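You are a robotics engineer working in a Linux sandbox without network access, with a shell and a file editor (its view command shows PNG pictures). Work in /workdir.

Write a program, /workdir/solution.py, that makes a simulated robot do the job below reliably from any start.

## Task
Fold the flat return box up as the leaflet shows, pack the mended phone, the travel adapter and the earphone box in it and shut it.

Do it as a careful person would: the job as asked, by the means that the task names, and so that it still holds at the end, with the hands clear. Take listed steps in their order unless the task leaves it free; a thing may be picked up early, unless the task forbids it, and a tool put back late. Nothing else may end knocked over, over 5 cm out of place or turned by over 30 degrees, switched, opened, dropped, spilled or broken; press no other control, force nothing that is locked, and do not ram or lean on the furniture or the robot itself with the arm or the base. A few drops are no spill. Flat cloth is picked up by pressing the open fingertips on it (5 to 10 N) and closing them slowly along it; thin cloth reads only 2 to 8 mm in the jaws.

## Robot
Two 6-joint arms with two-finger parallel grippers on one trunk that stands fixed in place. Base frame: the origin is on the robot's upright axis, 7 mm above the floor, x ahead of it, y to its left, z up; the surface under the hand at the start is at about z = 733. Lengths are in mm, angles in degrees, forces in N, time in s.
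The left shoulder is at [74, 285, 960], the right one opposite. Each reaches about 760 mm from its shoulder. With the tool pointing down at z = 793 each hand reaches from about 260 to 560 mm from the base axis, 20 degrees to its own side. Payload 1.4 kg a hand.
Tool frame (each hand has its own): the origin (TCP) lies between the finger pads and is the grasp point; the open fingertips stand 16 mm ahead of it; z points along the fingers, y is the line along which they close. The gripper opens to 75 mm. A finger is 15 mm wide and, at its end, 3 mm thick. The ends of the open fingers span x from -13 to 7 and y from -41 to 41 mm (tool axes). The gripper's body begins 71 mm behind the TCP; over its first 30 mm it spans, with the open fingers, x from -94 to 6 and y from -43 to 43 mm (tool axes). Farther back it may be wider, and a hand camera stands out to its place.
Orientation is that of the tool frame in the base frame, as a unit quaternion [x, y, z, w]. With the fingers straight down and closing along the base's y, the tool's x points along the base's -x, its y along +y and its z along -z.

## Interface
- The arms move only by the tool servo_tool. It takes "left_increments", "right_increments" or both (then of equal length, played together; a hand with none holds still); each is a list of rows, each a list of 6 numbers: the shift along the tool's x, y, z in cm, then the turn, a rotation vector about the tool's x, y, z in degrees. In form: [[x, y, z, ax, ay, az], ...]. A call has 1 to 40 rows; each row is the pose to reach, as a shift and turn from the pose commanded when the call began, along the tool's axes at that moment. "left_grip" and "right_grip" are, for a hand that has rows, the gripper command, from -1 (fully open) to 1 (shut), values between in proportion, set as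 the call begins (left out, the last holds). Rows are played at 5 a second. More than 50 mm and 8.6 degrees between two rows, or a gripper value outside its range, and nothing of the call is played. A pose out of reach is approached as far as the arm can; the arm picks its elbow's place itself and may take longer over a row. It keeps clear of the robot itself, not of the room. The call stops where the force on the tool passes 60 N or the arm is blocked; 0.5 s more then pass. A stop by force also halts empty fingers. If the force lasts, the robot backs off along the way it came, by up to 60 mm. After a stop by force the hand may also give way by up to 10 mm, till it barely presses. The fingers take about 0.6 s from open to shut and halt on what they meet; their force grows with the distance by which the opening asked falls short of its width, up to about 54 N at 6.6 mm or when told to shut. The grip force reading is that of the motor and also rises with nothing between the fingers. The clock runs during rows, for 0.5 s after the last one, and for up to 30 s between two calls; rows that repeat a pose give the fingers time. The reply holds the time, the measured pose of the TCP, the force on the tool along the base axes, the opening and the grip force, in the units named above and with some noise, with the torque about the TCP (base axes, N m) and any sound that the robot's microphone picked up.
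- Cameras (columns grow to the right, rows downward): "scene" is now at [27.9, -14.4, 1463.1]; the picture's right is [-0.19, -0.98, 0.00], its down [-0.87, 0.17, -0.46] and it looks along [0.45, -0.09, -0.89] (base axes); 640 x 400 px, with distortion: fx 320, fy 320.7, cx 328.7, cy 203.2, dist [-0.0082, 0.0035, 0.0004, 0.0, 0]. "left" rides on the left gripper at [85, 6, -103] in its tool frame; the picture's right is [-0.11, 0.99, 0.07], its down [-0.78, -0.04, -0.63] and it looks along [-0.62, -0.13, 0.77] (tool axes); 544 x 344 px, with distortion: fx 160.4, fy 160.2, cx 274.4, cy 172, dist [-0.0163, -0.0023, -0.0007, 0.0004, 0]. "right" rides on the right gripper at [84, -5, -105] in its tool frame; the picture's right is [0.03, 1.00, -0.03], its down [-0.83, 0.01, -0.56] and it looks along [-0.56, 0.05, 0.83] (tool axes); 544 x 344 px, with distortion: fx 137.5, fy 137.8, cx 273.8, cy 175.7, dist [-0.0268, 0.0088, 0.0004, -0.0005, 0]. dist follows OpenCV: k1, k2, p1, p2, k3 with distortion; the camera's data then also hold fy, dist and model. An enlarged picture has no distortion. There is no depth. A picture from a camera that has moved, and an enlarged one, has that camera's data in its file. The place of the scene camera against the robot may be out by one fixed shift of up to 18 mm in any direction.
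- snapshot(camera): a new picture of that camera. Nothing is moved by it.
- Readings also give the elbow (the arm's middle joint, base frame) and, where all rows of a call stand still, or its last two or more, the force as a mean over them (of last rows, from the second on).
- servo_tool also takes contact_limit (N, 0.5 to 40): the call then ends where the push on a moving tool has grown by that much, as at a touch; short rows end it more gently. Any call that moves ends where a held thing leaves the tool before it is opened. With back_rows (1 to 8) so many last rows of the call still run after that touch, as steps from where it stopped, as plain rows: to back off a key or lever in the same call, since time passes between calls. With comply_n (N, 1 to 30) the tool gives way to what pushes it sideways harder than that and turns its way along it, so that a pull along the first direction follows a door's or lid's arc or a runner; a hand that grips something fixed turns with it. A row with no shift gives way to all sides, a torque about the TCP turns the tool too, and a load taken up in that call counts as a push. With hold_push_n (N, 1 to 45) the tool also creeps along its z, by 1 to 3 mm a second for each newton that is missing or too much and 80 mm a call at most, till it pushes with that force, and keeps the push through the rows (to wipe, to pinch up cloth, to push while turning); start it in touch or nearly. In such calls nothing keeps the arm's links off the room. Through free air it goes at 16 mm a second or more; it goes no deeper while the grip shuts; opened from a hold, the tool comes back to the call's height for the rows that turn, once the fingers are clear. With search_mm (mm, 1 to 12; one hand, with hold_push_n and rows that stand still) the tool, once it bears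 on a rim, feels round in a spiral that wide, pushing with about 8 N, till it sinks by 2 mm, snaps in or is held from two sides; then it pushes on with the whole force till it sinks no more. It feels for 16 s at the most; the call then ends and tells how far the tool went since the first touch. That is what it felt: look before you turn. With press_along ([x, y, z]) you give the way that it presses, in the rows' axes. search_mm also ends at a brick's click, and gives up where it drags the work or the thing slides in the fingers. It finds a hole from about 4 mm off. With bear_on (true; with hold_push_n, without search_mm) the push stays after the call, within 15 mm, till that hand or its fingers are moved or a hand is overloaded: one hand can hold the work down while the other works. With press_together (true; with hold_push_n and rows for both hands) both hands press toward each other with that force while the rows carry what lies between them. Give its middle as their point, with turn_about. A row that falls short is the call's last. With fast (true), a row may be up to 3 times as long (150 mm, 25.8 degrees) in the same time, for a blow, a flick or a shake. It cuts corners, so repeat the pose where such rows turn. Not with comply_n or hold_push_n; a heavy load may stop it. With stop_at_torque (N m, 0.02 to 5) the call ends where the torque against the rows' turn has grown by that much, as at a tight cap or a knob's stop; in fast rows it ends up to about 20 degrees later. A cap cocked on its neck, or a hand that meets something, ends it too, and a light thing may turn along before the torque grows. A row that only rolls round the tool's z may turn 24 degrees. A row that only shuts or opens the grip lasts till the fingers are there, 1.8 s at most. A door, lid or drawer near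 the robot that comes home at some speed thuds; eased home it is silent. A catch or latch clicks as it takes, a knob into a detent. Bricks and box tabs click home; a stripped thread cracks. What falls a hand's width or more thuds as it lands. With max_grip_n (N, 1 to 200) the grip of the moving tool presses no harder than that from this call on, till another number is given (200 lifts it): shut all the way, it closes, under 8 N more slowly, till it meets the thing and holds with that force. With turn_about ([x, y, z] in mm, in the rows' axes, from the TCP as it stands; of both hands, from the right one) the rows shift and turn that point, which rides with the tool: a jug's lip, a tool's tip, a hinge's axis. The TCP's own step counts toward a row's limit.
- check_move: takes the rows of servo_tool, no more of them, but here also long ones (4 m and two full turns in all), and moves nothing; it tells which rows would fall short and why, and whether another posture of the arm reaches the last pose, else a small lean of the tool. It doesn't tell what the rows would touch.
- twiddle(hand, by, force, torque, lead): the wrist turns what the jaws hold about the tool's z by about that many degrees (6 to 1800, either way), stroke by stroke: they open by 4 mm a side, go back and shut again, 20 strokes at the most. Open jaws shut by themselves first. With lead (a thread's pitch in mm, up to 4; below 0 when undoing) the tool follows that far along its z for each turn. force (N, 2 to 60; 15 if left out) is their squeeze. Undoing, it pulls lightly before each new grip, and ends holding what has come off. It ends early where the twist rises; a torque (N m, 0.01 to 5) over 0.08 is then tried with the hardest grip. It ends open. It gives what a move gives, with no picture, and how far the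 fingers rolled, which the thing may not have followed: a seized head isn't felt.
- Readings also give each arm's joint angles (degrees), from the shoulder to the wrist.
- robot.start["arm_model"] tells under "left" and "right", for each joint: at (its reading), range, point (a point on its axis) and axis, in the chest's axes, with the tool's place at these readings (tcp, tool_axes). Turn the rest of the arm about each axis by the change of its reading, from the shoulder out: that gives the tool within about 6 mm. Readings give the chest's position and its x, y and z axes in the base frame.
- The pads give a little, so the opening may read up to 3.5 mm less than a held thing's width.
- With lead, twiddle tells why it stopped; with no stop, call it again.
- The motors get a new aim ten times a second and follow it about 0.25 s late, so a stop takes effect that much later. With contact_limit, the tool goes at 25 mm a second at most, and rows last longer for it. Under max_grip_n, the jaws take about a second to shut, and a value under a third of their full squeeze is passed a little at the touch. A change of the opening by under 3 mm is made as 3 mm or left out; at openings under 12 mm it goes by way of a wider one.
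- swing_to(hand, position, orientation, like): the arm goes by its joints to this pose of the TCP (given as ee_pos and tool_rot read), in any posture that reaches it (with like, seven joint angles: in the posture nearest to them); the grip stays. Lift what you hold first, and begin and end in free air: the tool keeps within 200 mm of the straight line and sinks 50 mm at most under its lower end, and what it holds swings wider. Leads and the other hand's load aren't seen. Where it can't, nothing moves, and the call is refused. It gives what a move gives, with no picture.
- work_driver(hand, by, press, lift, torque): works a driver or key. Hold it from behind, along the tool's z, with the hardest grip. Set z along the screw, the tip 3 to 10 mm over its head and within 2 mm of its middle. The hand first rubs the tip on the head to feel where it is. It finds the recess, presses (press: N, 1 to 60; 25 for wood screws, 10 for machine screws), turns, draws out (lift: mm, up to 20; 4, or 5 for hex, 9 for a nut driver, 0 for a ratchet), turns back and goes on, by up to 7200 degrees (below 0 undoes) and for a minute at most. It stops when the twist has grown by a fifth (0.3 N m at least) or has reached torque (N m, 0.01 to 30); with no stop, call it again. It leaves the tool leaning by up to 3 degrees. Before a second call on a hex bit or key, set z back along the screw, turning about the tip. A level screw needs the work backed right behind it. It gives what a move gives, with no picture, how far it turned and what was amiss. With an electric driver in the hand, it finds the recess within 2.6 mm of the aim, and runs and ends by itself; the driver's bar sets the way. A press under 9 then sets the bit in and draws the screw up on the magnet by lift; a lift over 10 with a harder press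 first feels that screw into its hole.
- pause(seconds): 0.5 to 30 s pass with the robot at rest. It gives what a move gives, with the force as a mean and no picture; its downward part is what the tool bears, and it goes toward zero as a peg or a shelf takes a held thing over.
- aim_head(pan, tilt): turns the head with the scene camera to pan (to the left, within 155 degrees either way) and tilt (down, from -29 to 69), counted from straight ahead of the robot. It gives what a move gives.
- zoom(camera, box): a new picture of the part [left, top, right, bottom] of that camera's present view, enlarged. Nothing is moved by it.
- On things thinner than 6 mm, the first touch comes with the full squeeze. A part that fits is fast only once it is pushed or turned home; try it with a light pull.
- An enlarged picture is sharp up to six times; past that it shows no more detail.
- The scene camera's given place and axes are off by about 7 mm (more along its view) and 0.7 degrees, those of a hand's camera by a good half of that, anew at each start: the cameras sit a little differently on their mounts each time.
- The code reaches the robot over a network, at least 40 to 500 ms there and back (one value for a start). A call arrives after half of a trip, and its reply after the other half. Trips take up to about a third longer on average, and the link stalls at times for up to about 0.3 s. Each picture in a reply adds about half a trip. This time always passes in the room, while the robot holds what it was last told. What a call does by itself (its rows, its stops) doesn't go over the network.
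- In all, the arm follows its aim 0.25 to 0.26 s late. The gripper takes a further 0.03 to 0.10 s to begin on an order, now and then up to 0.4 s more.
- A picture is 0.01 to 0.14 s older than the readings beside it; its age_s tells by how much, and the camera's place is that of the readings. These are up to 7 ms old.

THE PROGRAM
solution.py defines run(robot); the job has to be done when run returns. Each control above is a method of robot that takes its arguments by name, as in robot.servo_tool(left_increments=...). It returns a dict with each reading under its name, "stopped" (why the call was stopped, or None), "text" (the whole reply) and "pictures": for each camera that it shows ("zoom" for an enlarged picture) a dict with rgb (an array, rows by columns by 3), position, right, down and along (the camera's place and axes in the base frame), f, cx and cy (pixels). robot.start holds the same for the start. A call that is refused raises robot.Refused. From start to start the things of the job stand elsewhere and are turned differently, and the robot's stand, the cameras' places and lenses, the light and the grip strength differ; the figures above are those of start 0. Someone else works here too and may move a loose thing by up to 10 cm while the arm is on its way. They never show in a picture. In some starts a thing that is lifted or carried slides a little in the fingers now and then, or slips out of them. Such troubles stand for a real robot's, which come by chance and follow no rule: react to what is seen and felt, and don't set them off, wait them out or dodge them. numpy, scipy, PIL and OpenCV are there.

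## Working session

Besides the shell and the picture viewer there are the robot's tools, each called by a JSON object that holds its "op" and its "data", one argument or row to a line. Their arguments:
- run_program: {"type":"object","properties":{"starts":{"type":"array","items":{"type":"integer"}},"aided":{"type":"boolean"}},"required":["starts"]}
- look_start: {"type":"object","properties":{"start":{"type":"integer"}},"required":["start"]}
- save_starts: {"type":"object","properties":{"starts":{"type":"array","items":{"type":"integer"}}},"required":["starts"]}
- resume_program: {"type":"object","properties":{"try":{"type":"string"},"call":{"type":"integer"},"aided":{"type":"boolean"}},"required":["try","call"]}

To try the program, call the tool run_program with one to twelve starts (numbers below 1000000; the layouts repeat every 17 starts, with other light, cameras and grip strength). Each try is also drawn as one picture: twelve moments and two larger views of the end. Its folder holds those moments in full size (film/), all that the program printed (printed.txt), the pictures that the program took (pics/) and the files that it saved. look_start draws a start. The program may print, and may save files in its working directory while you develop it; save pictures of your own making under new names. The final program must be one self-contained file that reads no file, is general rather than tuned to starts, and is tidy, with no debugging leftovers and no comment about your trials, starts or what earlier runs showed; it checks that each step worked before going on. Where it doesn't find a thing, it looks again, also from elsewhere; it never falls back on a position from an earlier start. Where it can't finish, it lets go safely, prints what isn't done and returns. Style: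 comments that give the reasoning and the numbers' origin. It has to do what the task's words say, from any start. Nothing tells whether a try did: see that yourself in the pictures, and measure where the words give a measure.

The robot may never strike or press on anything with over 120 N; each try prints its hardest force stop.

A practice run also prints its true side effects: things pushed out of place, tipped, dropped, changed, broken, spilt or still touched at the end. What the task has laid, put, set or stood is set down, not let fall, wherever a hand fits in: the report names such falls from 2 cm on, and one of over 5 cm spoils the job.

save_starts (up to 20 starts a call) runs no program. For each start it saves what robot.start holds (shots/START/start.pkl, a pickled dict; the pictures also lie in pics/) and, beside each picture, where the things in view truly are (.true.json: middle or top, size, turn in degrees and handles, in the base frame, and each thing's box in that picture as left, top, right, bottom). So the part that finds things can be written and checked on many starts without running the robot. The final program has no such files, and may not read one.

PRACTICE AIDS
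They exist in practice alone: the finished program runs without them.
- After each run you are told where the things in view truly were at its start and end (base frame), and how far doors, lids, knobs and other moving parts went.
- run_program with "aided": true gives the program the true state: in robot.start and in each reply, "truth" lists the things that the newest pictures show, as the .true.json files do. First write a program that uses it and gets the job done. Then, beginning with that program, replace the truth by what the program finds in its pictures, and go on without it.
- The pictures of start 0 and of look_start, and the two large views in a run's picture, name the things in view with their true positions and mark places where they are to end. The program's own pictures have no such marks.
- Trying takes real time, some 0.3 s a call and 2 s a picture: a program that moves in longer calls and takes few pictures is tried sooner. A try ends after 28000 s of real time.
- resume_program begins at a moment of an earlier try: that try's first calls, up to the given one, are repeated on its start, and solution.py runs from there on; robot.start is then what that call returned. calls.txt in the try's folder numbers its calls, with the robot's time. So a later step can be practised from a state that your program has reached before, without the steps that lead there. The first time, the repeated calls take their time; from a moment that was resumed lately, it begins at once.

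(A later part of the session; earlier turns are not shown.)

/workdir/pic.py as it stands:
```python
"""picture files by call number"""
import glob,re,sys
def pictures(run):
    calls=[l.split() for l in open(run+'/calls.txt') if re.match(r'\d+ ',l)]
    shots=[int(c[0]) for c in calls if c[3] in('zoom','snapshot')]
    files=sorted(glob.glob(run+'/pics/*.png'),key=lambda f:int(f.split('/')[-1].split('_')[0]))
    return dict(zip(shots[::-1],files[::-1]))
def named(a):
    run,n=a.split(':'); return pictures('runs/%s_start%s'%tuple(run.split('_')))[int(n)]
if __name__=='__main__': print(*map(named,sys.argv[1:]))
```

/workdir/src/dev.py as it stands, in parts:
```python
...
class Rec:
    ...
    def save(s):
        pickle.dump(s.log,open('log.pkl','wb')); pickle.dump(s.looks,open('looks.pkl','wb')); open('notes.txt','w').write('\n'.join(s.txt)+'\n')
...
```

{"op": "run_program", "data": {
  "starts": [180,181,182,183,184,185,186,187,188,189]
}}

```text
start 180: the program ran to its end; ended at 1361 s after 533 calls; force stops 0; side effects: none; picture: runs/160_start180/film.png
truly, at the start (base frame, mm): flat return box middle [434.0, -66.0, 748.0], turned 84.0 degrees; mended phone middle [362.0, 169.0, 755.0], turned 157.0 degrees; flat return box inside top [432.0, -66.0, 750.0], turned 84.0 degrees; travel adapter middle [319.0, -244.0, 757.0], turned -5.0 degrees; earphone box middle [388.0, -363.0, 757.0], turned 171.0 degrees; flat return box right lid wing middle [257.0, 60.0, 748.0], turned to 0.0 degrees (shut 90.0, open 0.0); flat return box right back ear middle [352.0, 60.0, 748.0], turned to 0.0 degrees (shut 90.0, open 0.0); flat return box lid middle [248.0, -45.0, 748.0], turned to -0.0 degrees (shut 90.0, open 0.0); flat return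 box left side middle [421.0, -181.0, 748.0], turned to 0.0 degrees (shut 90.0, open 0.0); flat return box back wall middle [338.0, -55.0, 748.0], turned to -0.0 degrees (shut 90.0, open 0.0); flat return box left back ear middle [326.0, -171.0, 748.0], turned to 0.0 degrees (shut 90.0, open 0.0); flat return box lid flap middle [162.0, -36.0, 748.0], turned to -0.0 degrees (shut 90.0, open 0.0); flat return box left front ear middle [518.0, -192.0, 748.0], turned to -0.0 degrees (shut 90.0, open 0.0); flat return box right side middle [447.0, 50.0, 748.0], turned to 0.0 degrees (shut 90.0, open 0.0); flat return box left lid wing middle [233.0, -150.0, 748.0], turned to 0.0 degrees (shut 90.0, open 0.0); narrow blue plug middle [417.0, 206.0, 750.0], turned -116.0 degrees
truly, at the end (base frame, mm): flat return box middle [401.0, 5.0, 748.0], turned -86.0 degrees; flat return box inside top [403.0, 5.0, 750.0], turned -86.0 degrees; green charging lead middle [324.0, 472.0, 749.0]; blue charging lead middle [317.0, 274.0, 749.0]; narrow green plug middle [391.0, 408.0, 750.0], turned -139.0 degrees; wide blue plug middle [416.0, 337.0, 751.0], turned -62.0 degrees; wide green plug middle [440.0, 447.0, 751.0], turned -109.0 degrees; narrow blue plug middle [417.0, 206.0, 750.0], turned -116.0 degrees; flat return box left side middle [395.0, 97.0, 773.0], turned to 90.0 degrees (shut 90.0, open 0.0); flat return box right side middle [408.0, -85.0, 773.0], turned to 91.4 degrees (shut 90.0, open 0.0); flat return box left lid wing middle [400.0, 90.0, 775.0], turned to 96.5 degrees (shut 90.0, open 0.0); flat return box right lid wing middle [412.0, -79.0, 775.0], turned to 97.1 degrees (shut 90.0, open 0.0); charger switch middle [585.0, 470.0, 809.0], slid to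 0.0 (shut 0.0, open 14.0); flat return box wall top middle [333.0, 1.0, 797.0], turned to 92.0 degrees (shut 90.0, open 0.0); flat return box left back ear middle [465.0, 74.0, 773.0], turned to 89.4 degrees (shut 90.0, open 0.0); flat return box front wall middle [329.0, 0.0, 773.0], turned to 89.4 degrees (shut 90.0, open 0.0)
truly, parts that move: flat return box right lid wing turns from 90 (shut) to 0 (open) degrees: 0 at the start, 0 to 166.7 on the way, 97.1 at the end; flat return box right back ear turns from 90 (shut) to 0 (open) degrees: 0 at the start, -76.5 to 149.5 on the way, 89.5 at the end; flat return box lid turns from 90 (shut) to 0 (open) degrees: -0 at the start, -2.2 to 95.2 on the way, 95.2 at the end; flat return box left side turns from 90 (shut) to 0 (open) degrees: 0 at the start, 0 to 160.6 on the way, 90 at the end; flat return box back wall turns from 90 (shut) to 0 (open) degrees: -0 at the start, -1 to 90.5 on the way, 87.6 at the end; flat return box left back ear turns from 90 (shut) to 0 (open) degrees: 0 at the start, -77.2 to 146.9 on the way, 89.4 at the end; flat return box lid flap turns from 90 (shut) to 0 (open) degrees: -0 at the start, -0 to 106.1 on the way, 84.4 at the end; flat return box left front ear turns from 90 (shut) to 0 (open) degrees: -0 at the start, -77.3 to 151.5 on the way, 89.6 at the end
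The box is folded, packed and shut.

start 181: the program ran to its end; ended at 1191 s after 474 calls; force stops 0; side effects: none; picture: runs/160_start181/film.png
truly, at the start (base frame, mm): flat return box middle [421.0, -94.0, 750.0], turned -89.0 degrees; mended phone middle [589.0, 217.0, 757.0], turned -1.0 degrees; flat return box inside top [423.0, -94.0, 752.0], turned -89.0 degrees; travel adapter middle [514.0, -287.0, 759.0], turned -6.0 degrees; earphone box middle [317.0, -340.0, 759.0], turned 3.0 degrees; flat return box right front ear middle [326.0, -212.0, 750.0], turned to -0.0 degrees (shut 90.0, open 0.0); flat return box left front ear middle [322.0, 20.0, 750.0], turned to -0.0 degrees (shut 90.0, open 0.0); flat return box right side middle [424.0, -210.0, 750.0], turned to 0.0 degrees (shut 90.0, open 0.0); flat return box left side middle [419.0, 22.0, 750.0], turned to 0.0 degrees (shut 90.0, open 0.0); flat return box inner wall middle [270.0, -97.0, 750.0], turned to -0.0 degrees (shut 90.0, open 0.0); flat return box wall top middle [297.0, -96.0, 750.0], turned to -0.0 degrees (shut 90.0, open 0.0); flat return box front wall middle [325.0, -96.0, 750.0], turned to -0.0 degrees (shut 90.0, open 0.0); flat return box right back ear middle [519.0, -208.0, 750.0], turned to 0.0 degrees (shut 90.0, open 0.0); flat return box left back ear middle [515.0, 24.0, 750.0], turned to 0.0 degrees (shut 90.0, open 0.0); flat return box back wall middle [518.0, -92.0, 750.0], turned to -0.0 degrees (shut 90.0, open 0.0); flat return box right lid wing middle [614.0, -196.0, 750.0], turned to 0.0 degrees (shut 90.0, open 0.0)
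truly, at the end (base frame, mm): flat return box middle [400.0, 8.0, 750.0], turned -86.0 degrees; blue charging lead middle [397.0, 368.0, 751.0]; green charging lead middle [346.0, 507.0, 751.0]; narrow green plug middle [456.0, 434.0, 752.0], turned -118.0 degrees; narrow blue plug middle [489.0, 355.0, 752.0], turned -69.0 degrees; wide blue plug middle [511.0, 406.0, 753.0], turned -80.0 degrees; flat return box right side middle [406.0, -83.0, 775.0], turned to 90.5 degrees (shut 90.0, open 0.0); flat return box left side middle [395.0, 99.0, 775.0], turned to 90.0 degrees (shut 90.0, open 0.0); flat return box right lid wing middle [410.0, -77.0, 780.0], turned to 94.5 degrees (shut 90.0, open 0.0); flat return box left lid wing middle [399.0, 92.0, 780.0], turned to 98.4 degrees (shut 90.0, open 0.0); flat return box wall top middle [332.0, 3.0, 799.0], turned to 93.1 degrees (shut 90.0, open 0.0); flat return box front wall middle [329.0, 3.0, 775.0], turned to 89.4 degrees (shut 90.0, open 0.0); flat return box lid flap middle [340.0, 4.0, 778.0], turned to 86.8 degrees (shut 90.0, open 0.0); flat return box inner wall middle [336.0, 4.0, 775.0], turned to 86.0 degrees (shut 90.0, open 0.0); flat return box left back ear middle [465.0, 76.0, 775.0], turned to 89.4 degrees (shut 90.0, open 0.0); flat return box right back ear middle [473.0, -52.0, 774.0], turned to 89.5 degrees (shut 90.0, open 0.0)
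truly, parts that move: flat return box right front ear turns from 90 (shut) to 0 (open) degrees: -0 at the start, -76.2 to 151.3 on the way, 89.6 at the end; flat return box left front ear turns from 90 (shut) to 0 (open) degrees: -0 at the start, -76.7 to 151.2 on the way, 89.6 at the end; flat return box right side turns from 90 (shut) to 0 (open) degrees: 0 at the start, 0 to 160.3 on the way, 90.5 at the end; flat return box left side turns from 90 (shut) to 0 (open) degrees: 0 at the start, 0 to 160.4 on the way, 90 at the end; flat return box inner wall turns from 90 (shut) to 0 (open) degrees: -0 at the start, -0 to 106.9 on the way, 86 at the end; flat return box wall top turns from 90 (shut) to 0 (open) degrees: -0 at the start, -0 to 98.4 on the way, 93.1 at the end; flat return box front wall turns from 90 (shut) to 0 (open) degrees: -0 at the start, -0 to 90.6 on the way, 89.4 at the end; flat return box right back ear turns from 90 (shut) to 0 (open) degrees: 0 at the start, -76.2 to 146.8 on the way, 89.5 at the end
The box is folded, packed and shut.

start 182: the program ran to its end; ended at 1181 s after 471 calls; force stops 0; side effects: none; picture: runs/160_start182/film.png
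truly, at the start (base frame, mm): flat return box middle [414.0, -1.0, 746.0], turned -96.0 degrees; mended phone middle [294.0, 243.0, 752.0], turned -109.0 degrees; flat return box inside top [416.0, -1.0, 747.0], turned -96.0 degrees; travel adapter middle [595.0, -258.0, 755.0], turned -102.0 degrees; earphone box middle [371.0, -306.0, 754.0], turned 121.0 degrees; flat return box right front ear middle [306.0, -107.0, 746.0], turned to -0.0 degrees (shut 90.0, open 0.0); flat return box right side middle [403.0, -116.0, 746.0], turned to 0.0 degrees (shut 90.0, open 0.0); flat return box inner wall middle [263.0, 14.0, 746.0], turned to -0.0 degrees (shut 90.0, open 0.0); flat return box wall top middle [291.0, 11.0, 746.0], turned to -0.0 degrees (shut 90.0, open 0.0); flat return box front wall middle [318.0, 9.0, 746.0], turned to -0.0 degrees (shut 90.0, open 0.0); flat return box left front ear middle [328.0, 124.0, 746.0], turned to -0.0 degrees (shut 90.0, open 0.0); flat return box right back ear middle [498.0, -125.0, 746.0], turned to 0.0 degrees (shut 90.0, open 0.0); flat return box left side middle [425.0, 115.0, 746.0], turned to 0.0 degrees (shut 90.0, open 0.0); flat return box right lid wing middle [593.0, -124.0, 746.0], turned to 0.0 degrees (shut 90.0, open 0.0); flat return box back wall middle [510.0, -10.0, 746.0], turned to -0.0 degrees (shut 90.0, open 0.0); flat return box left back ear middle [521.0, 105.0, 746.0], turned to 0.0 degrees (shut 90.0, open 0.0)
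truly, at the end (base frame, mm): flat return box middle [397.0, 6.0, 746.0], turned -86.0 degrees; blue charging lead middle [310.0, 363.0, 747.0]; green charging lead middle [350.0, 409.0, 749.0]; wide green plug middle [344.0, 507.0, 749.0], turned -27.0 degrees; narrow blue plug middle [388.0, 302.0, 748.0], turned -114.0 degrees; wide blue plug middle [422.0, 398.0, 749.0], turned -58.0 degrees; narrow green plug middle [429.0, 503.0, 748.0], turned -27.0 degrees; flat return box left side middle [392.0, 98.0, 771.0], turned to 90.0 degrees (shut 90.0, open 0.0); flat return box right side middle [403.0, -85.0, 771.0], turned to 90.5 degrees (shut 90.0, open 0.0); flat return box left lid wing middle [396.0, 91.0, 776.0], turned to 97.5 degrees (shut 90.0, open 0.0); flat return box right lid wing middle [407.0, -79.0, 776.0], turned to 93.8 degrees (shut 90.0, open 0.0); flat return box left front ear middle [325.0, 64.0, 771.0], turned to 89.6 degrees (shut 90.0, open 0.0); charger switch middle [529.0, 576.0, 807.0], slid to 0.0 (shut 0.0, open 14.0); flat return box wall top middle [329.0, 2.0, 795.0], turned to 93.8 degrees (shut 90.0, open 0.0); flat return box left back ear middle [462.0, 75.0, 770.0], turned to 89.4 degrees (shut 90.0, open 0.0); flat return box front wall middle [326.0, 2.0, 771.0], turned to 89.4 degrees (shut 90.0, open 0.0)
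truly, parts that move: flat return box right front ear turns from 90 (shut) to 0 (open) degrees: -0 at the start, -75.7 to 151 on the way, 89.6 at the end; flat return box right side turns from 90 (shut) to 0 (open) degrees: 0 at the start, 0 to 160.2 on the way, 90.5 at the end; flat return box inner wall turns from 90 (shut) to 0 (open) degrees: -0 at the start, -0 to 106.7 on the way, 85.3 at the end; flat return box wall top turns from 90 (shut) to 0 (open) degrees: -0 at the start, -0 to 98.3 on the way, 93.8 at the end; flat return box front wall turns from 90 (shut) to 0 (open) degrees: -0 at the start, -0 to 90.6 on the way, 89.4 at the end; flat return box left front ear turns from 90 (shut) to 0 (open) degrees: -0 at the start, -77.7 to 149 on the way, 89.6 at the end; flat return box right back ear turns from 90 (shut) to 0 (open) degrees: 0 at the start, -75.7 to 148.4 on the way, 89.5 at the end; flat return box left side turns from 90 (shut) to 0 (open) degrees: 0 at the start, 0 to 160.7 on the way, 90 at the end
The box is folded, packed and shut.

start 183: the program ran to its end; ended at 1228 s after 482 calls; force stops 0; side effects: none; picture: runs/160_start183/film.png
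truly, at the start (base frame, mm): flat return box middle [441.0, -67.0, 732.0], turned -99.0 degrees; mended phone middle [381.0, 206.0, 738.0], turned -147.0 degrees; flat return box inside top [443.0, -67.0, 733.0], turned -99.0 degrees; travel adapter middle [469.0, -325.0, 742.0], turned 67.0 degrees; earphone box middle [300.0, -314.0, 740.0], turned 157.0 degrees; flat return box right side middle [423.0, -181.0, 732.0], turned to 0.0 degrees (shut 90.0, open 0.0); flat return box right front ear middle [327.0, -166.0, 732.0], turned to -0.0 degrees (shut 90.0, open 0.0); flat return box inner wall middle [292.0, -43.0, 732.0], turned to -0.0 degrees (shut 90.0, open 0.0); flat return box left front ear middle [363.0, 63.0, 732.0], turned to -0.0 degrees (shut 90.0, open 0.0); flat return box wall top middle [319.0, -47.0, 732.0], turned to -0.0 degrees (shut 90.0, open 0.0); flat return box front wall middle [346.0, -52.0, 732.0], turned to -0.0 degrees (shut 90.0, open 0.0); flat return box right back ear middle [518.0, -196.0, 732.0], turned to 0.0 degrees (shut 90.0, open 0.0); flat return box left side middle [459.0, 48.0, 732.0], turned to 0.0 degrees (shut 90.0, open 0.0); flat return box back wall middle [536.0, -82.0, 732.0], turned to -0.0 degrees (shut 90.0, open 0.0); flat return box right lid wing middle [613.0, -201.0, 732.0], turned to 0.0 degrees (shut 90.0, open 0.0); narrow blue plug middle [430.0, 274.0, 734.0], turned -106.0 degrees
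truly, at the end (base frame, mm): flat return box middle [414.0, -5.0, 732.0], turned -88.0 degrees; blue charging lead middle [335.0, 339.0, 732.0]; green charging lead middle [372.0, 464.0, 732.0]; wide blue plug middle [411.0, 305.0, 735.0], turned -152.0 degrees; narrow blue plug middle [430.0, 274.0, 734.0], turned -106.0 degrees; narrow green plug middle [474.0, 433.0, 734.0], turned -82.0 degrees; wide green plug middle [477.0, 471.0, 735.0], turned -109.0 degrees; flat return box right side middle [417.0, -96.0, 756.0], turned to 91.2 degrees (shut 90.0, open 0.0); flat return box left side middle [411.0, 86.0, 756.0], turned to 90.2 degrees (shut 90.0, open 0.0); flat return box right lid wing middle [421.0, -91.0, 760.0], turned to 93.5 degrees (shut 90.0, open 0.0); flat return box left lid wing middle [416.0, 79.0, 761.0], turned to 99.5 degrees (shut 90.0, open 0.0); charger switch middle [627.0, 488.0, 793.0], slid to 0.0 (shut 0.0, open 14.0); flat return box wall top middle [345.0, -7.0, 780.0], turned to 93.8 degrees (shut 90.0, open 0.0); flat return box front wall middle [342.0, -7.0, 756.0], turned to 89.4 degrees (shut 90.0, open 0.0); flat return box left back ear middle [480.0, 61.0, 756.0], turned to 89.4 degrees (shut 90.0, open 0.0); flat return box inner wall middle [349.0, -7.0, 756.0], turned to 85.4 degrees (shut 90.0, open 0.0)
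truly, parts that move: flat return box right side turns from 90 (shut) to 0 (open) degrees: 0 at the start, 0 to 160.6 on the way, 91.2 at the end; flat return box right front ear turns from 90 (shut) to 0 (open) degrees: -0 at the start, -77.5 to 151.7 on the way, 89.6 at the end; flat return box inner wall turns from 90 (shut) to 0 (open) degrees: -0 at the start, -0 to 107.1 on the way, 85.4 at the end; flat return box left front ear turns from 90 (shut) to 0 (open) degrees: -0 at the start, -78.7 to 150.4 on the way, 89.6 at the end; flat return box wall top turns from 90 (shut) to 0 (open) degrees: -0 at the start, -0 to 98.4 on the way, 93.8 at the end; flat return box front wall turns from 90 (shut) to 0 (open) degrees: -0 at the start, -0 to 90.6 on the way, 89.4 at the end; flat return box right back ear turns from 90 (shut) to 0 (open) degrees: 0 at the start, -77.4 to 151.4 on the way, 89.5 at the end; flat return box left side turns from 90 (shut) to 0 (open) degrees: 0 at the start, 0 to 161 on the way, 90.2 at the end
The box is folded, packed and shut.

start 184: the program ran to its end; ended at 1357 s after 508 calls; force stops 0; side effects: none; picture: runs/160_start184/film.png
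truly, at the start (base frame, mm): flat return box middle [351.0, -86.0, 748.0], turned -85.0 degrees; mended phone middle [350.0, 209.0, 755.0], turned -97.0 degrees; flat return box inside top [353.0, -86.0, 750.0], turned -85.0 degrees; travel adapter middle [457.0, -282.0, 757.0], turned -129.0 degrees; earphone box middle [609.0, -266.0, 758.0], turned -168.0 degrees; flat return box left front ear middle [245.0, 22.0, 748.0], turned to -0.0 degrees (shut 90.0, open 0.0); flat return box right side middle [361.0, -201.0, 748.0], turned to 0.0 degrees (shut 90.0, open 0.0); flat return box left side middle [342.0, 30.0, 748.0], turned to 0.0 degrees (shut 90.0, open 0.0); flat return box right front ear middle [264.0, -209.0, 748.0], turned to -0.0 degrees (shut 90.0, open 0.0); flat return box right back ear middle [456.0, -193.0, 748.0], turned to 0.0 degrees (shut 90.0, open 0.0); flat return box front wall middle [255.0, -94.0, 748.0], turned to -0.0 degrees (shut 90.0, open 0.0); flat return box wall top middle [228.0, -96.0, 748.0], turned to -0.0 degrees (shut 90.0, open 0.0); flat return box inner wall middle [200.0, -98.0, 748.0], turned to -0.0 degrees (shut 90.0, open 0.0); flat return box left back ear middle [437.0, 38.0, 748.0], turned to 0.0 degrees (shut 90.0, open 0.0); flat return box back wall middle [447.0, -78.0, 748.0], turned to -0.0 degrees (shut 90.0, open 0.0); flat return box right lid wing middle [550.0, -175.0, 748.0], turned to 0.0 degrees (shut 90.0, open 0.0)
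truly, at the end (base frame, mm): flat return box middle [401.0, -4.0, 748.0], turned -91.0 degrees; blue charging lead middle [342.0, 322.0, 749.0]; green charging lead middle [374.0, 436.0, 749.0]; wide blue plug middle [407.0, 388.0, 751.0], turned -79.0 degrees; narrow blue plug middle [458.0, 352.0, 751.0], turned -75.0 degrees; wide green plug middle [464.0, 472.0, 751.0], turned -86.0 degrees; narrow green plug middle [487.0, 437.0, 751.0], turned -101.0 degrees; flat return box right side middle [399.0, -95.0, 773.0], turned to 91.5 degrees (shut 90.0, open 0.0); flat return box left front ear middle [334.0, 60.0, 773.0], turned to 89.6 degrees (shut 90.0, open 0.0); flat return box left side middle [403.0, 88.0, 773.0], turned to 89.9 degrees (shut 90.0, open 0.0); flat return box right lid wing middle [404.0, -89.0, 779.0], turned to 95.8 degrees (shut 90.0, open 0.0); flat return box left lid wing middle [407.0, 81.0, 779.0], turned to 95.3 degrees (shut 90.0, open 0.0); charger switch middle [580.0, 549.0, 810.0], slid to 0.0 (shut 0.0, open 14.0); flat return box wall top middle [333.0, -2.0, 797.0], turned to 92.3 degrees (shut 90.0, open 0.0); flat return box front wall middle [329.0, -2.0, 773.0], turned to 89.4 degrees (shut 90.0, open 0.0); flat return box lid flap middle [341.0, -3.0, 777.0], turned to 86.9 degrees (shut 90.0, open 0.0)
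truly, parts that move: flat return box left front ear turns from 90 (shut) to 0 (open) degrees: -0 at the start, -76.1 to 150.1 on the way, 89.6 at the end; flat return box right side turns from 90 (shut) to 0 (open) degrees: 0 at the start, 0 to 160.5 on the way, 91.5 at the end; flat return box left side turns from 90 (shut) to 0 (open) degrees: 0 at the start, 0 to 160.3 on the way, 89.9 at the end; flat return box right front ear turns from 90 (shut) to 0 (open) degrees: -0 at the start, -76.8 to 149.6 on the way, 89.6 at the end; flat return box right back ear turns from 90 (shut) to 0 (open) degrees: 0 at the start, -76.7 to 153.2 on the way, 89.5 at the end; flat return box front wall turns from 90 (shut) to 0 (open) degrees: -0 at the start, -0 to 90.6 on the way, 89.4 at the end; flat return box wall top turns from 90 (shut) to 0 (open) degrees: -0 at the start, -0 to 98.3 on the way, 92.3 at the end; flat return box inner wall turns from 90 (shut) to 0 (open) degrees: -0 at the start, -0 to 104.1 on the way, 86.9 at the end
The box is folded, packed and shut.

start 185: the program ran to its end; ended at 1189 s after 524 calls; force stops 0; side effects: none; picture: runs/160_start185/film.png
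truly, at the start (base frame, mm): flat return box middle [382.0, -148.0, 746.0], turned -109.0 degrees; mended phone middle [547.0, 120.0, 752.0], turned -163.0 degrees; flat return box inside top [383.0, -149.0, 747.0], turned -109.0 degrees; travel adapter middle [264.0, -360.0, 756.0], turned -36.0 degrees; earphone box middle [386.0, -351.0, 754.0], turned -15.0 degrees; flat return box right side middle [344.0, -258.0, 746.0], turned to 0.0 degrees (shut 90.0, open 0.0); flat return box left front ear middle [327.0, -7.0, 746.0], turned to -0.0 degrees (shut 90.0, open 0.0); flat return box right back ear middle [434.0, -289.0, 746.0], turned to 0.0 degrees (shut 90.0, open 0.0); flat return box right front ear middle [252.0, -226.0, 746.0], turned to -0.0 degrees (shut 90.0, open 0.0); flat return box inner wall middle [238.0, -99.0, 746.0], turned to -0.0 degrees (shut 90.0, open 0.0); flat return box wall top middle [264.0, -108.0, 746.0], turned to -0.0 degrees (shut 90.0, open 0.0); flat return box front wall middle [290.0, -117.0, 746.0], turned to -0.0 degrees (shut 90.0, open 0.0); flat return box left side middle [419.0, -39.0, 746.0], turned to 0.0 degrees (shut 90.0, open 0.0); flat return box back wall middle [473.0, -180.0, 746.0], turned to -0.0 degrees (shut 90.0, open 0.0); flat return box right lid wing middle [527.0, -310.0, 746.0], turned to 0.0 degrees (shut 90.0, open 0.0); flat return box lid middle [559.0, -209.0, 746.0], turned to -0.0 degrees (shut 90.0, open 0.0)
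truly, at the end (base frame, mm): flat return box middle [422.0, -10.0, 746.0], turned -89.0 degrees; green charging lead middle [345.0, 468.0, 746.0]; blue charging lead middle [342.0, 254.0, 746.0]; narrow green plug middle [434.0, 401.0, 748.0], turned -118.0 degrees; wide blue plug middle [440.0, 300.0, 749.0], turned -72.0 degrees; wide green plug middle [450.0, 473.0, 749.0], turned -83.0 degrees; narrow blue plug middle [448.0, 198.0, 748.0], turned -112.0 degrees; flat return box right side middle [423.0, -101.0, 770.0], turned to 90.7 degrees (shut 90.0, open 0.0); flat return box right lid wing middle [428.0, -96.0, 773.0], turned to 92.4 degrees (shut 90.0, open 0.0); flat return box left side middle [421.0, 82.0, 770.0], turned to 89.8 degrees (shut 90.0, open 0.0); flat return box left front ear middle [353.0, 52.0, 770.0], turned to 89.6 degrees (shut 90.0, open 0.0); flat return box left lid wing middle [426.0, 75.0, 773.0], turned to 96.2 degrees (shut 90.0, open 0.0); charger switch middle [617.0, 486.0, 807.0], slid to 0.0 (shut 0.0, open 14.0); flat return box wall top middle [353.0, -11.0, 795.0], turned to 91.3 degrees (shut 90.0, open 0.0); flat return box front wall middle [350.0, -11.0, 770.0], turned to 89.4 degrees (shut 90.0, open 0.0); flat return box inner wall middle [357.0, -10.0, 771.0], turned to 87.9 degrees (shut 90.0, open 0.0)
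truly, parts that move: flat return box right side turns from 90 (shut) to 0 (open) degrees: 0 at the start, 0 to 160.5 on the way, 90.7 at the end; flat return box left front ear turns from 90 (shut) to 0 (open) degrees: -0 at the start, -76.6 to 147.8 on the way, 89.6 at the end; flat return box right back ear turns from 90 (shut) to 0 (open) degrees: 0 at the start, -76.9 to 149.5 on the way, 89.5 at the end; flat return box right front ear turns from 90 (shut) to 0 (open) degrees: -0 at the start, -76.9 to 148.7 on the way, 89.6 at the end; flat return box inner wall turns from 90 (shut) to 0 (open) degrees: -0 at the start, -0 to 112.3 on the way, 87.9 at the end; flat return box wall top turns from 90 (shut) to 0 (open) degrees: -0 at the start, -0 to 98.3 on the way, 91.3 at the end; flat return box front wall turns from 90 (shut) to 0 (open) degrees: -0 at the start, -0 to 90.6 on the way, 89.4 at the end; flat return box left side turns from 90 (shut) to 0 (open) degrees: 0 at the start, 0 to 160.4 on the way, 89.8 at the end
The box is folded, packed and shut.

start 186: the program ran to its end; ended at 1333 s after 491 calls; force stops 0; side effects: none; picture: runs/160_start186/film.png
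truly, at the start (base frame, mm): flat return box middle [441.0, -94.0, 749.0], turned -107.0 degrees; mended phone middle [368.0, 223.0, 756.0], turned 71.0 degrees; flat return box inside top [442.0, -95.0, 750.0], turned -107.0 degrees; travel adapter middle [338.0, -320.0, 758.0], turned 169.0 degrees; earphone box middle [522.0, -320.0, 757.0], turned -131.0 degrees; flat return box right front ear middle [314.0, -177.0, 749.0], turned to -0.0 degrees (shut 90.0, open 0.0); flat return box right side middle [407.0, -205.0, 749.0], turned to 0.0 degrees (shut 90.0, open 0.0); flat return box inner wall middle [296.0, -50.0, 749.0], turned to -0.0 degrees (shut 90.0, open 0.0); flat return box wall top middle [322.0, -58.0, 749.0], turned to -0.0 degrees (shut 90.0, open 0.0); flat return box left front ear middle [382.0, 45.0, 749.0], turned to -0.0 degrees (shut 90.0, open 0.0); flat return box front wall middle [349.0, -66.0, 749.0], turned to -0.0 degrees (shut 90.0, open 0.0); flat return box right back ear middle [498.0, -233.0, 749.0], turned to 0.0 degrees (shut 90.0, open 0.0); flat return box left side middle [475.0, 17.0, 749.0], turned to 0.0 degrees (shut 90.0, open 0.0); flat return box back wall middle [533.0, -122.0, 749.0], turned to -0.0 degrees (shut 90.0, open 0.0); flat return box right lid wing middle [592.0, -251.0, 749.0], turned to 0.0 degrees (shut 90.0, open 0.0); flat return box left back ear middle [566.0, -11.0, 749.0], turned to 0.0 degrees (shut 90.0, open 0.0)
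truly, at the end (base frame, mm): flat return box middle [408.0, -4.0, 749.0], turned -88.0 degrees; blue charging lead middle [358.0, 351.0, 750.0]; green charging lead middle [333.0, 472.0, 750.0]; narrow green plug middle [426.0, 411.0, 751.0], turned -92.0 degrees; wide blue plug middle [462.0, 376.0, 752.0], turned -93.0 degrees; narrow blue plug middle [461.0, 300.0, 751.0], turned -106.0 degrees; flat return box right side middle [411.0, -95.0, 774.0], turned to 91.1 degrees (shut 90.0, open 0.0); flat return box right lid wing middle [415.0, -90.0, 779.0], turned to 94.0 degrees (shut 90.0, open 0.0); flat return box left side middle [405.0, 87.0, 774.0], turned to 89.8 degrees (shut 90.0, open 0.0); flat return box left front ear middle [338.0, 56.0, 774.0], turned to 89.6 degrees (shut 90.0, open 0.0); flat return box left lid wing middle [410.0, 81.0, 779.0], turned to 94.8 degrees (shut 90.0, open 0.0); charger switch middle [561.0, 570.0, 810.0], slid to 0.0 (shut 0.0, open 14.0); flat return box wall top middle [339.0, -6.0, 798.0], turned to 91.0 degrees (shut 90.0, open 0.0); flat return box front wall middle [336.0, -6.0, 774.0], turned to 89.4 degrees (shut 90.0, open 0.0); flat return box inner wall middle [343.0, -6.0, 774.0], turned to 88.2 degrees (shut 90.0, open 0.0); flat return box lid flap middle [348.0, -6.0, 777.0], turned to 86.8 degrees (shut 90.0, open 0.0)
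truly, parts that move: flat return box right front ear turns from 90 (shut) to 0 (open) degrees: -0 at the start, -76.9 to 151.9 on the way, 89.6 at the end; flat return box right side turns from 90 (shut) to 0 (open) degrees: 0 at the start, 0 to 160.5 on the way, 91.1 at the end; flat return box inner wall turns from 90 (shut) to 0 (open) degrees: -0 at the start, -0 to 106.3 on the way, 88.2 at the end; flat return box wall top turns from 90 (shut) to 0 (open) degrees: -0 at the start, -0 to 98.4 on the way, 91 at the end; flat return box left front ear turns from 90 (shut) to 0 (open) degrees: -0 at the start, -76.9 to 147.3 on the way, 89.6 at the end; flat return box front wall turns from 90 (shut) to 0 (open) degrees: -0 at the start, -0 to 90.6 on the way, 89.4 at the end; flat return box right back ear turns from 90 (shut) to 0 (open) degrees: 0 at the start, -76.8 to 147.1 on the way, 89.5 at the end; flat return box left side turns from 90 (shut) to 0 (open) degrees: 0 at the start, 0 to 160.5 on the way, 89.8 at the end
The box is folded, packed and shut.

start 187: the program ran to its end; ended at 1368 s after 558 calls; force stops 0; side effects: none; picture: runs/160_start187/film.png
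truly, at the start (base frame, mm): flat return box middle [382.0, 5.0, 735.0], turned -134.0 degrees; mended phone middle [324.0, 227.0, 742.0], turned 143.0 degrees; flat return box inside top [383.0, 3.0, 736.0], turned -134.0 degrees; travel adapter middle [528.0, -341.0, 745.0], turned 60.0 degrees; earphone box middle [386.0, -300.0, 743.0], turned -143.0 degrees; flat return box front wall middle [313.0, 72.0, 735.0], turned to -0.0 degrees (shut 90.0, open 0.0); flat return box wall top middle [293.0, 91.0, 735.0], turned to -0.0 degrees (shut 90.0, open 0.0); flat return box inner wall middle [273.0, 110.0, 735.0], turned to -0.0 degrees (shut 90.0, open 0.0); flat return box left front ear middle [393.0, 156.0, 735.0], turned to -0.0 degrees (shut 90.0, open 0.0); flat return box right front ear middle [232.0, -11.0, 735.0], turned to -0.0 degrees (shut 90.0, open 0.0); flat return box left side middle [463.0, 88.0, 735.0], turned to 0.0 degrees (shut 90.0, open 0.0); flat return box right side middle [302.0, -79.0, 735.0], turned to 0.0 degrees (shut 90.0, open 0.0); flat return box right back ear middle [371.0, -145.0, 735.0], turned to 0.0 degrees (shut 90.0, open 0.0); flat return box back wall middle [451.0, -62.0, 735.0], turned to -0.0 degrees (shut 90.0, open 0.0); flat return box right lid wing middle [446.0, -203.0, 735.0], turned to 0.0 degrees (shut 90.0, open 0.0); flat return box left back ear middle [532.0, 22.0, 735.0], turned to 0.0 degrees (shut 90.0, open 0.0)
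truly, at the end (base frame, mm): flat return box middle [385.0, 3.0, 735.0], turned -86.0 degrees; blue charging lead middle [325.0, 348.0, 736.0]; green charging lead middle [322.0, 495.0, 736.0]; narrow green plug middle [410.0, 443.0, 737.0], turned -97.0 degrees; narrow blue plug middle [422.0, 335.0, 737.0], turned -84.0 degrees; wide blue plug middle [438.0, 354.0, 738.0], turned -93.0 degrees; wide green plug middle [440.0, 507.0, 738.0], turned -96.0 degrees; flat return box left side middle [379.0, 95.0, 760.0], turned to 90.2 degrees (shut 90.0, open 0.0); flat return box right side middle [391.0, -87.0, 760.0], turned to 91.5 degrees (shut 90.0, open 0.0); flat return box left lid wing middle [384.0, 88.0, 763.0], turned to 97.8 degrees (shut 90.0, open 0.0); flat return box right lid wing middle [395.0, -83.0, 763.0], turned to 91.8 degrees (shut 90.0, open 0.0); charger switch middle [546.0, 574.0, 796.0], slid to 0.0 (shut 0.0, open 14.0); flat return box wall top middle [316.0, -1.0, 784.0], turned to 87.4 degrees (shut 90.0, open 0.0); flat return box left back ear middle [449.0, 72.0, 759.0], turned to 89.5 degrees (shut 90.0, open 0.0); flat return box front wall middle [313.0, -1.0, 760.0], turned to 89.4 degrees (shut 90.0, open 0.0); flat return box inner wall middle [320.0, -1.0, 760.0], turned to 91.7 degrees (shut 90.0, open 0.0)
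truly, parts that move: flat return box front wall turns from 90 (shut) to 0 (open) degrees: -0 at the start, -0 to 90.6 on the way, 89.4 at the end; flat return box wall top turns from 90 (shut) to 0 (open) degrees: -0 at the start, -0 to 98.5 on the way, 87.4 at the end; flat return box inner wall turns from 90 (shut) to 0 (open) degrees: -0 at the start, -0 to 107.9 on the way, 91.7 at the end; flat return box left front ear turns from 90 (shut) to 0 (open) degrees: -0 at the start, -77.7 to 153.6 on the way, 89.6 at the end; flat return box right front ear turns from 90 (shut) to 0 (open) degrees: -0 at the start, -77.7 to 151.7 on the way, 89.6 at the end; flat return box left side turns from 90 (shut) to 0 (open) degrees: 0 at the start, 0 to 160.7 on the way, 90.2 at the end; flat return box right side turns from 90 (shut) to 0 (open) degrees: 0 at the start, 0 to 160.7 on the way, 91.5 at the end; flat return box right back ear turns from 90 (shut) to 0 (open) degrees: 0 at the start, -77.7 to 151.8 on the way, 89.5 at the end
The box is folded, packed and shut.

start 188: the program ran to its end; ended at 1379 s after 521 calls; force stops 0; side effects: none; picture: runs/160_start188/film.png
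truly, at the start (base frame, mm): flat return box middle [310.0, -123.0, 737.0], turned -98.0 degrees; mended phone middle [352.0, 131.0, 744.0], turned 75.0 degrees; flat return box inside top [312.0, -123.0, 738.0], turned -98.0 degrees; travel adapter middle [547.0, -345.0, 746.0], turned -109.0 degrees; earphone box middle [257.0, -358.0, 746.0], turned -44.0 degrees; flat return box left front ear middle [230.0, 6.0, 737.0], turned to -0.0 degrees (shut 90.0, open 0.0); flat return box left side middle [327.0, -8.0, 737.0], turned to 0.0 degrees (shut 90.0, open 0.0); flat return box front wall middle [215.0, -109.0, 737.0], turned to -0.0 degrees (shut 90.0, open 0.0); flat return box wall top middle [187.0, -105.0, 737.0], turned to -0.0 degrees (shut 90.0, open 0.0); flat return box inner wall middle [160.0, -102.0, 737.0], turned to -0.0 degrees (shut 90.0, open 0.0); flat return box left back ear middle [421.0, -22.0, 737.0], turned to 0.0 degrees (shut 90.0, open 0.0); flat return box back wall middle [405.0, -137.0, 737.0], turned to -0.0 degrees (shut 90.0, open 0.0); flat return box right side middle [293.0, -238.0, 737.0], turned to 0.0 degrees (shut 90.0, open 0.0); flat return box right front ear middle [197.0, -224.0, 737.0], turned to -0.0 degrees (shut 90.0, open 0.0); flat return box right back ear middle [388.0, -252.0, 737.0], turned to 0.0 degrees (shut 90.0, open 0.0); flat return box left lid wing middle [513.0, -46.0, 737.0], turned to 0.0 degrees (shut 90.0, open 0.0)
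truly, at the end (base frame, mm): flat return box middle [414.0, -5.0, 737.0], turned -88.0 degrees; green charging lead middle [382.0, 336.0, 737.0]; blue charging lead middle [385.0, 324.0, 739.0]; wide green plug middle [443.0, 429.0, 740.0], turned -64.0 degrees; wide blue plug middle [470.0, 318.0, 740.0], turned -157.0 degrees; narrow blue plug middle [464.0, 222.0, 739.0], turned -136.0 degrees; narrow green plug middle [508.0, 314.0, 739.0], turned -58.0 degrees; flat return box right side middle [416.0, -96.0, 761.0], turned to 91.5 degrees (shut 90.0, open 0.0); flat return box left side middle [411.0, 86.0, 761.0], turned to 90.0 degrees (shut 90.0, open 0.0); flat return box right lid wing middle [420.0, -90.0, 767.0], turned to 95.3 degrees (shut 90.0, open 0.0); charger switch middle [594.0, 448.0, 798.0], slid to 0.0 (shut 0.0, open 14.0); flat return box left lid wing middle [416.0, 80.0, 767.0], turned to 96.0 degrees (shut 90.0, open 0.0); flat return box left front ear middle [344.0, 55.0, 761.0], turned to 89.6 degrees (shut 90.0, open 0.0); flat return box wall top middle [345.0, -7.0, 785.0], turned to 92.7 degrees (shut 90.0, open 0.0); flat return box front wall middle [342.0, -7.0, 761.0], turned to 89.4 degrees (shut 90.0, open 0.0); flat return box lid flap middle [354.0, -7.0, 766.0], turned to 87.2 degrees (shut 90.0, open 0.0)
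truly, parts that move: flat return box left front ear turns from 90 (shut) to 0 (open) degrees: -0 at the start, -77 to 148.7 on the way, 89.6 at the end; flat return box left side turns from 90 (shut) to 0 (open) degrees: 0 at the start, 0 to 160.5 on the way, 90 at the end; flat return box front wall turns from 90 (shut) to 0 (open) degrees: -0 at the start, -0 to 90.6 on the way, 89.4 at the end; flat return box wall top turns from 90 (shut) to 0 (open) degrees: -0 at the start, -0 to 98.6 on the way, 92.7 at the end; flat return box inner wall turns from 90 (shut) to 0 (open) degrees: -0 at the start, -0 to 109.9 on the way, 86.5 at the end; flat return box left back ear turns from 90 (shut) to 0 (open) degrees: 0 at the start, -76.9 to 146.8 on the way, 89.4 at the end; flat return box back wall turns from 90 (shut) to 0 (open) degrees: -0 at the start, -1 to 90.5 on the way, 87.4 at the end; flat return box right side turns from 90 (shut) to 0 (open) degrees: 0 at the start, 0 to 160.3 on the way, 91.5 at the end
The box is folded, packed and shut.

start 189: the program ran to its end; ended at 1258 s after 500 calls; force stops 0; side effects: none; picture: runs/160_start189/film.png
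truly, at the start (base frame, mm): flat return box middle [473.0, -197.0, 738.0], turned -112.0 degrees; mended phone middle [441.0, 160.0, 746.0], turned -11.0 degrees; flat return box inside top [474.0, -197.0, 740.0], turned -112.0 degrees; travel adapter middle [414.0, -424.0, 747.0], turned -8.0 degrees; earphone box middle [538.0, -420.0, 748.0], turned 22.0 degrees; flat return box inner wall middle [332.0, -141.0, 738.0], turned to -0.0 degrees (shut 90.0, open 0.0); flat return box left front ear middle [424.0, -53.0, 738.0], turned to -0.0 degrees (shut 90.0, open 0.0); flat return box wall top middle [357.0, -151.0, 738.0], turned to -0.0 degrees (shut 90.0, open 0.0); flat return box right front ear middle [339.0, -269.0, 738.0], turned to -0.0 degrees (shut 90.0, open 0.0); flat return box front wall middle [383.0, -161.0, 738.0], turned to -0.0 degrees (shut 90.0, open 0.0); flat return box right side middle [430.0, -305.0, 738.0], turned to 0.0 degrees (shut 90.0, open 0.0); flat return box left side middle [515.0, -89.0, 738.0], turned to 0.0 degrees (shut 90.0, open 0.0); flat return box right back ear middle [519.0, -340.0, 738.0], turned to 0.0 degrees (shut 90.0, open 0.0); blue charging lead middle [447.0, 238.0, 739.0]; flat return box back wall middle [562.0, -232.0, 738.0], turned to -0.0 degrees (shut 90.0, open 0.0); flat return box left back ear middle [604.0, -124.0, 738.0], turned to 0.0 degrees (shut 90.0, open 0.0)
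truly, at the end (base frame, mm): flat return box middle [420.0, 0.0, 738.0], turned -88.0 degrees; green charging lead middle [457.0, 357.0, 739.0]; blue charging lead middle [447.0, 238.0, 739.0]; wide green plug middle [540.0, 413.0, 741.0], turned -89.0 degrees; flat return box right side middle [424.0, -91.0, 763.0], turned to 91.0 degrees (shut 90.0, open 0.0); wide blue plug middle [535.0, 247.0, 741.0], turned -123.0 degrees; flat return box right lid wing middle [429.0, -85.0, 766.0], turned to 95.5 degrees (shut 90.0, open 0.0); flat return box left side middle [416.0, 91.0, 763.0], turned to 90.1 degrees (shut 90.0, open 0.0); flat return box left lid wing middle [421.0, 85.0, 766.0], turned to 95.1 degrees (shut 90.0, open 0.0); narrow green plug middle [576.0, 321.0, 741.0], turned -108.0 degrees; narrow blue plug middle [561.0, 218.0, 741.0], turned -92.0 degrees; flat return box wall top middle [352.0, -3.0, 787.0], turned to 92.0 degrees (shut 90.0, open 0.0); flat return box front wall middle [348.0, -3.0, 763.0], turned to 89.4 degrees (shut 90.0, open 0.0); flat return box inner wall middle [355.0, -3.0, 763.0], turned to 87.1 degrees (shut 90.0, open 0.0); flat return box lid flap middle [360.0, -3.0, 761.0], turned to 84.5 degrees (shut 90.0, open 0.0); flat return box left back ear middle [486.0, 67.0, 763.0], turned to 89.5 degrees (shut 90.0, open 0.0)
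truly, parts that move: flat return box inner wall turns from 90 (shut) to 0 (open) degrees: -0 at the start, -0 to 105.3 on the way, 87.1 at the end; flat return box left front ear turns from 90 (shut) to 0 (open) degrees: -0 at the start, -76.7 to 151 on the way, 89.6 at the end; flat return box wall top turns from 90 (shut) to 0 (open) degrees: -0 at the start, -0 to 97.8 on the way, 92 at the end; flat return box right front ear turns from 90 (shut) to 0 (open) degrees: -0 at the start, -76.6 to 149.4 on the way, 89.6 at the end; flat return box front wall turns from 90 (shut) to 0 (open) degrees: -0 at the start, -0 to 90.7 on the way, 89.4 at the end; flat return box right side turns from 90 (shut) to 0 (open) degrees: 0 at the start, 0 to 160.4 on the way, 91 at the end; flat return box left side turns from 90 (shut) to 0 (open) degrees: 0 at the start, 0 to 160.5 on the way, 90.1 at the end; flat return box right back ear turns from 90 (shut) to 0 (open) degrees: 0 at the start, -76.6 to 152.7 on the way, 89.5 at the end
The box is folded, packed and shut.
```

```bash
cd /workdir && cmp solution.py runs/160_start189/solution.py && echo same && cp solution.py final_run160.py && cat > chk.py <<'E'
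import pic,glob,sys
from PIL import Image,ImageDraw
runs=sorted(glob.glob('runs/%s_*'%sys.argv[1])); w,h=300,215
W=Image.new('RGB',(5*w,4*h))
for k,d in enumerate(runs):
    c=[l.split() for l in open(d+'/calls.txt') if l[0].isdigit()]; p=pic.pictures(d)
    downs=[int(b[0]) for a,b in zip(c,c[1:]) if b[3]=='pause' and float(b[1])-float(a[1])<2.5]
    n=[n for n in sorted(p) if n>downs[-1] and 'zoom' in p[n]][1]; last=max(n for n in p if 'zoom' in p[n])
    print(d[5:],'set-downs at calls',downs,'of',len(c),'swing_to',sum(x[3]=='swing_to' for x in c))
    for j,m in enumerate((n,last)):
        im=Image.open(p[m]).convert('RGB'); s=min(w/im.width,h/im.height); im=im.resize((int(im.width*s),int(im.height*s)),Image.LANCZOS).point(lambda v:int(255*(v/255)**0.8))
        ImageDraw.Draw(im).text((3,3),d[-3:]+':%d'%m,fill=(255,255,0)); W.paste(im,(k%5*w,(k//5*2+j)*h))
W.save('pics/a.png')
E
python3 chk.py 160
```

```text
same
160_start180 set-downs at calls [390, 421, 453] of 533 swing_to 2
160_start181 set-downs at calls [350, 379, 405] of 474 swing_to 2
160_start182 set-downs at calls [340, 373, 400] of 471 swing_to 2
160_start183 set-downs at calls [77, 351, 385, 411] of 482 swing_to 2
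160_start184 set-downs at calls [77, 360, 396, 425] of 508 swing_to 2
160_start185 set-downs at calls [80, 367, 422, 448] of 524 swing_to 2
160_start186 set-downs at calls [80, 361, 390, 419] of 491 swing_to 2
160_start187 set-downs at calls [359, 401, 434, 468] of 558 swing_to 2
160_start188 set-downs at calls [74, 355, 376, 419, 446] of 521 swing_to 2
160_start189 set-downs at calls [356, 387, 416] of 500 swing_to 0
```

View /workdir/pics/a.png

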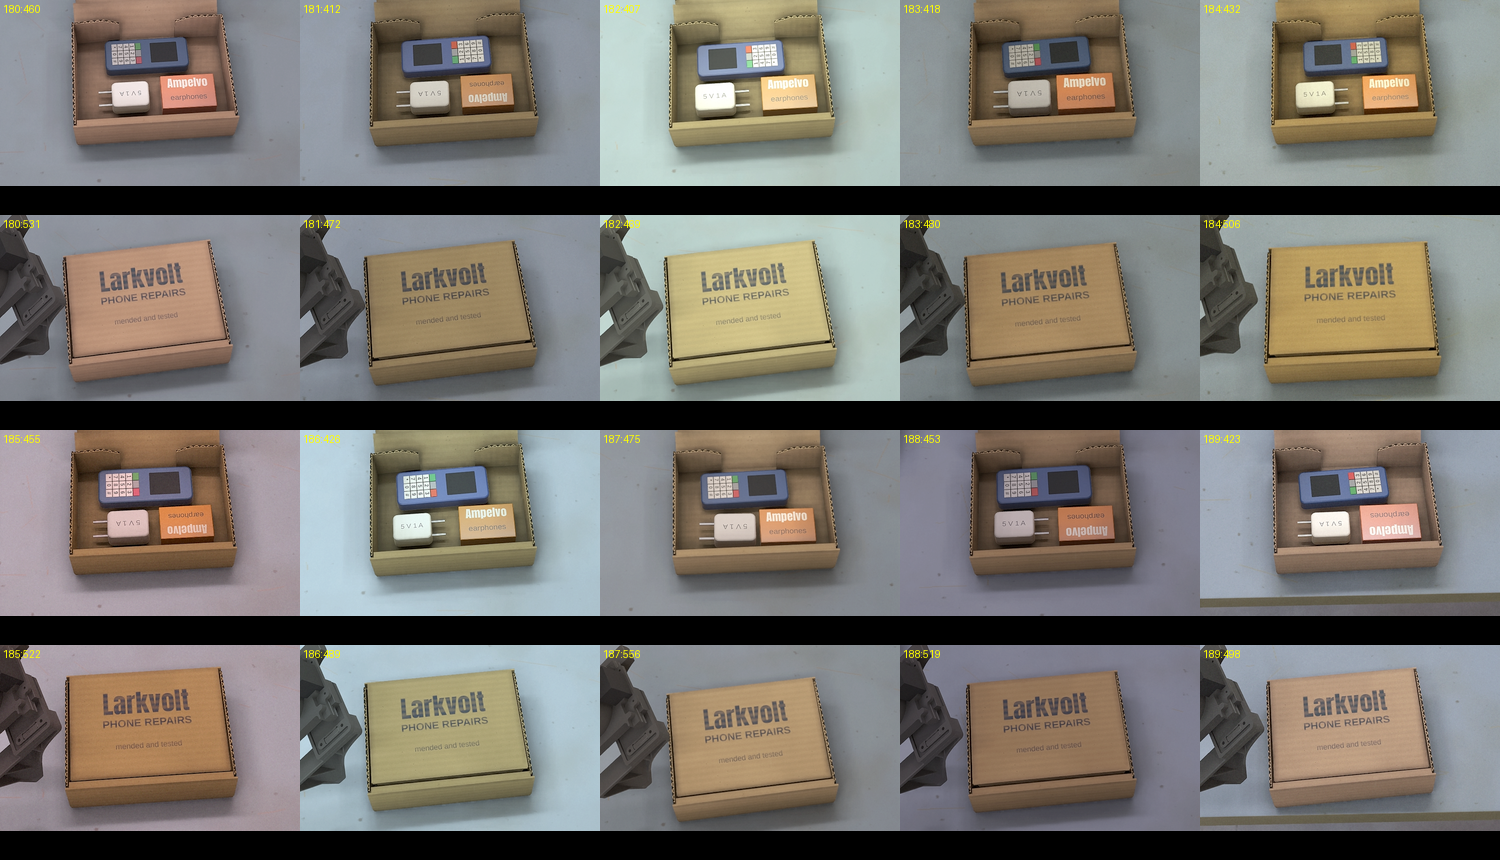

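```bash
cd /workdir && python3 - <<'E'
import pic,glob
from PIL import Image,ImageDraw
W=Image.new('RGB',(1500,5*160))
def put(f,x,y,w,t,crop=None):
    im=Image.open(f).convert('RGB'); im=im.crop(crop) if crop else im; s=min(w/im.width,158/im.height); im=im.resize((int(im.width*s),int(im.height*s)),Image.LANCZOS).point(lambda v:int(255*(v/255)**0.8)); ImageDraw.Draw(im).text((3,3),t,fill=(255,255,0)); W.paste(im,(x,y))
p=pic.pictures('runs/160_start187'); a=[n for n in sorted(p) if 359<n<445 and 'scene' not in p[n]]; print(a)
q=pic.pictures('runs/160_start188'); b=[n for n in sorted(q) if 350<n<390 and 'scene' not in q[n]]; print(b)
a=[n for n in a if n>359][1:2]+[n for n in a if n>380][:11]
for i,n in enumerate(a): put(p[n],i%6*250,i//6*160,250,'187:%d'%n)
for i,n in enumerate(b[:5]+b[-2:-1]): put(q[n],i*250,320,250,'188:%d'%n)
for i,d in enumerate(sorted(glob.glob('runs/160_*'))): put(sorted(glob.glob(d+'/film/*'))[-1],i%5*300,480+i//5*160,300,d[-3:],(30,40,610,345))
W.save('pics/a.png')
E
```

```text
[366, 377, 378, 379, 380, 381, 382, 383, 385, 394, 407, 408, 409, 410, 411, 412, 413, 415, 426, 440, 441, 442, 443, 444]
[361, 362, 363, 364, 365, 366, 367, 369, 386]
```

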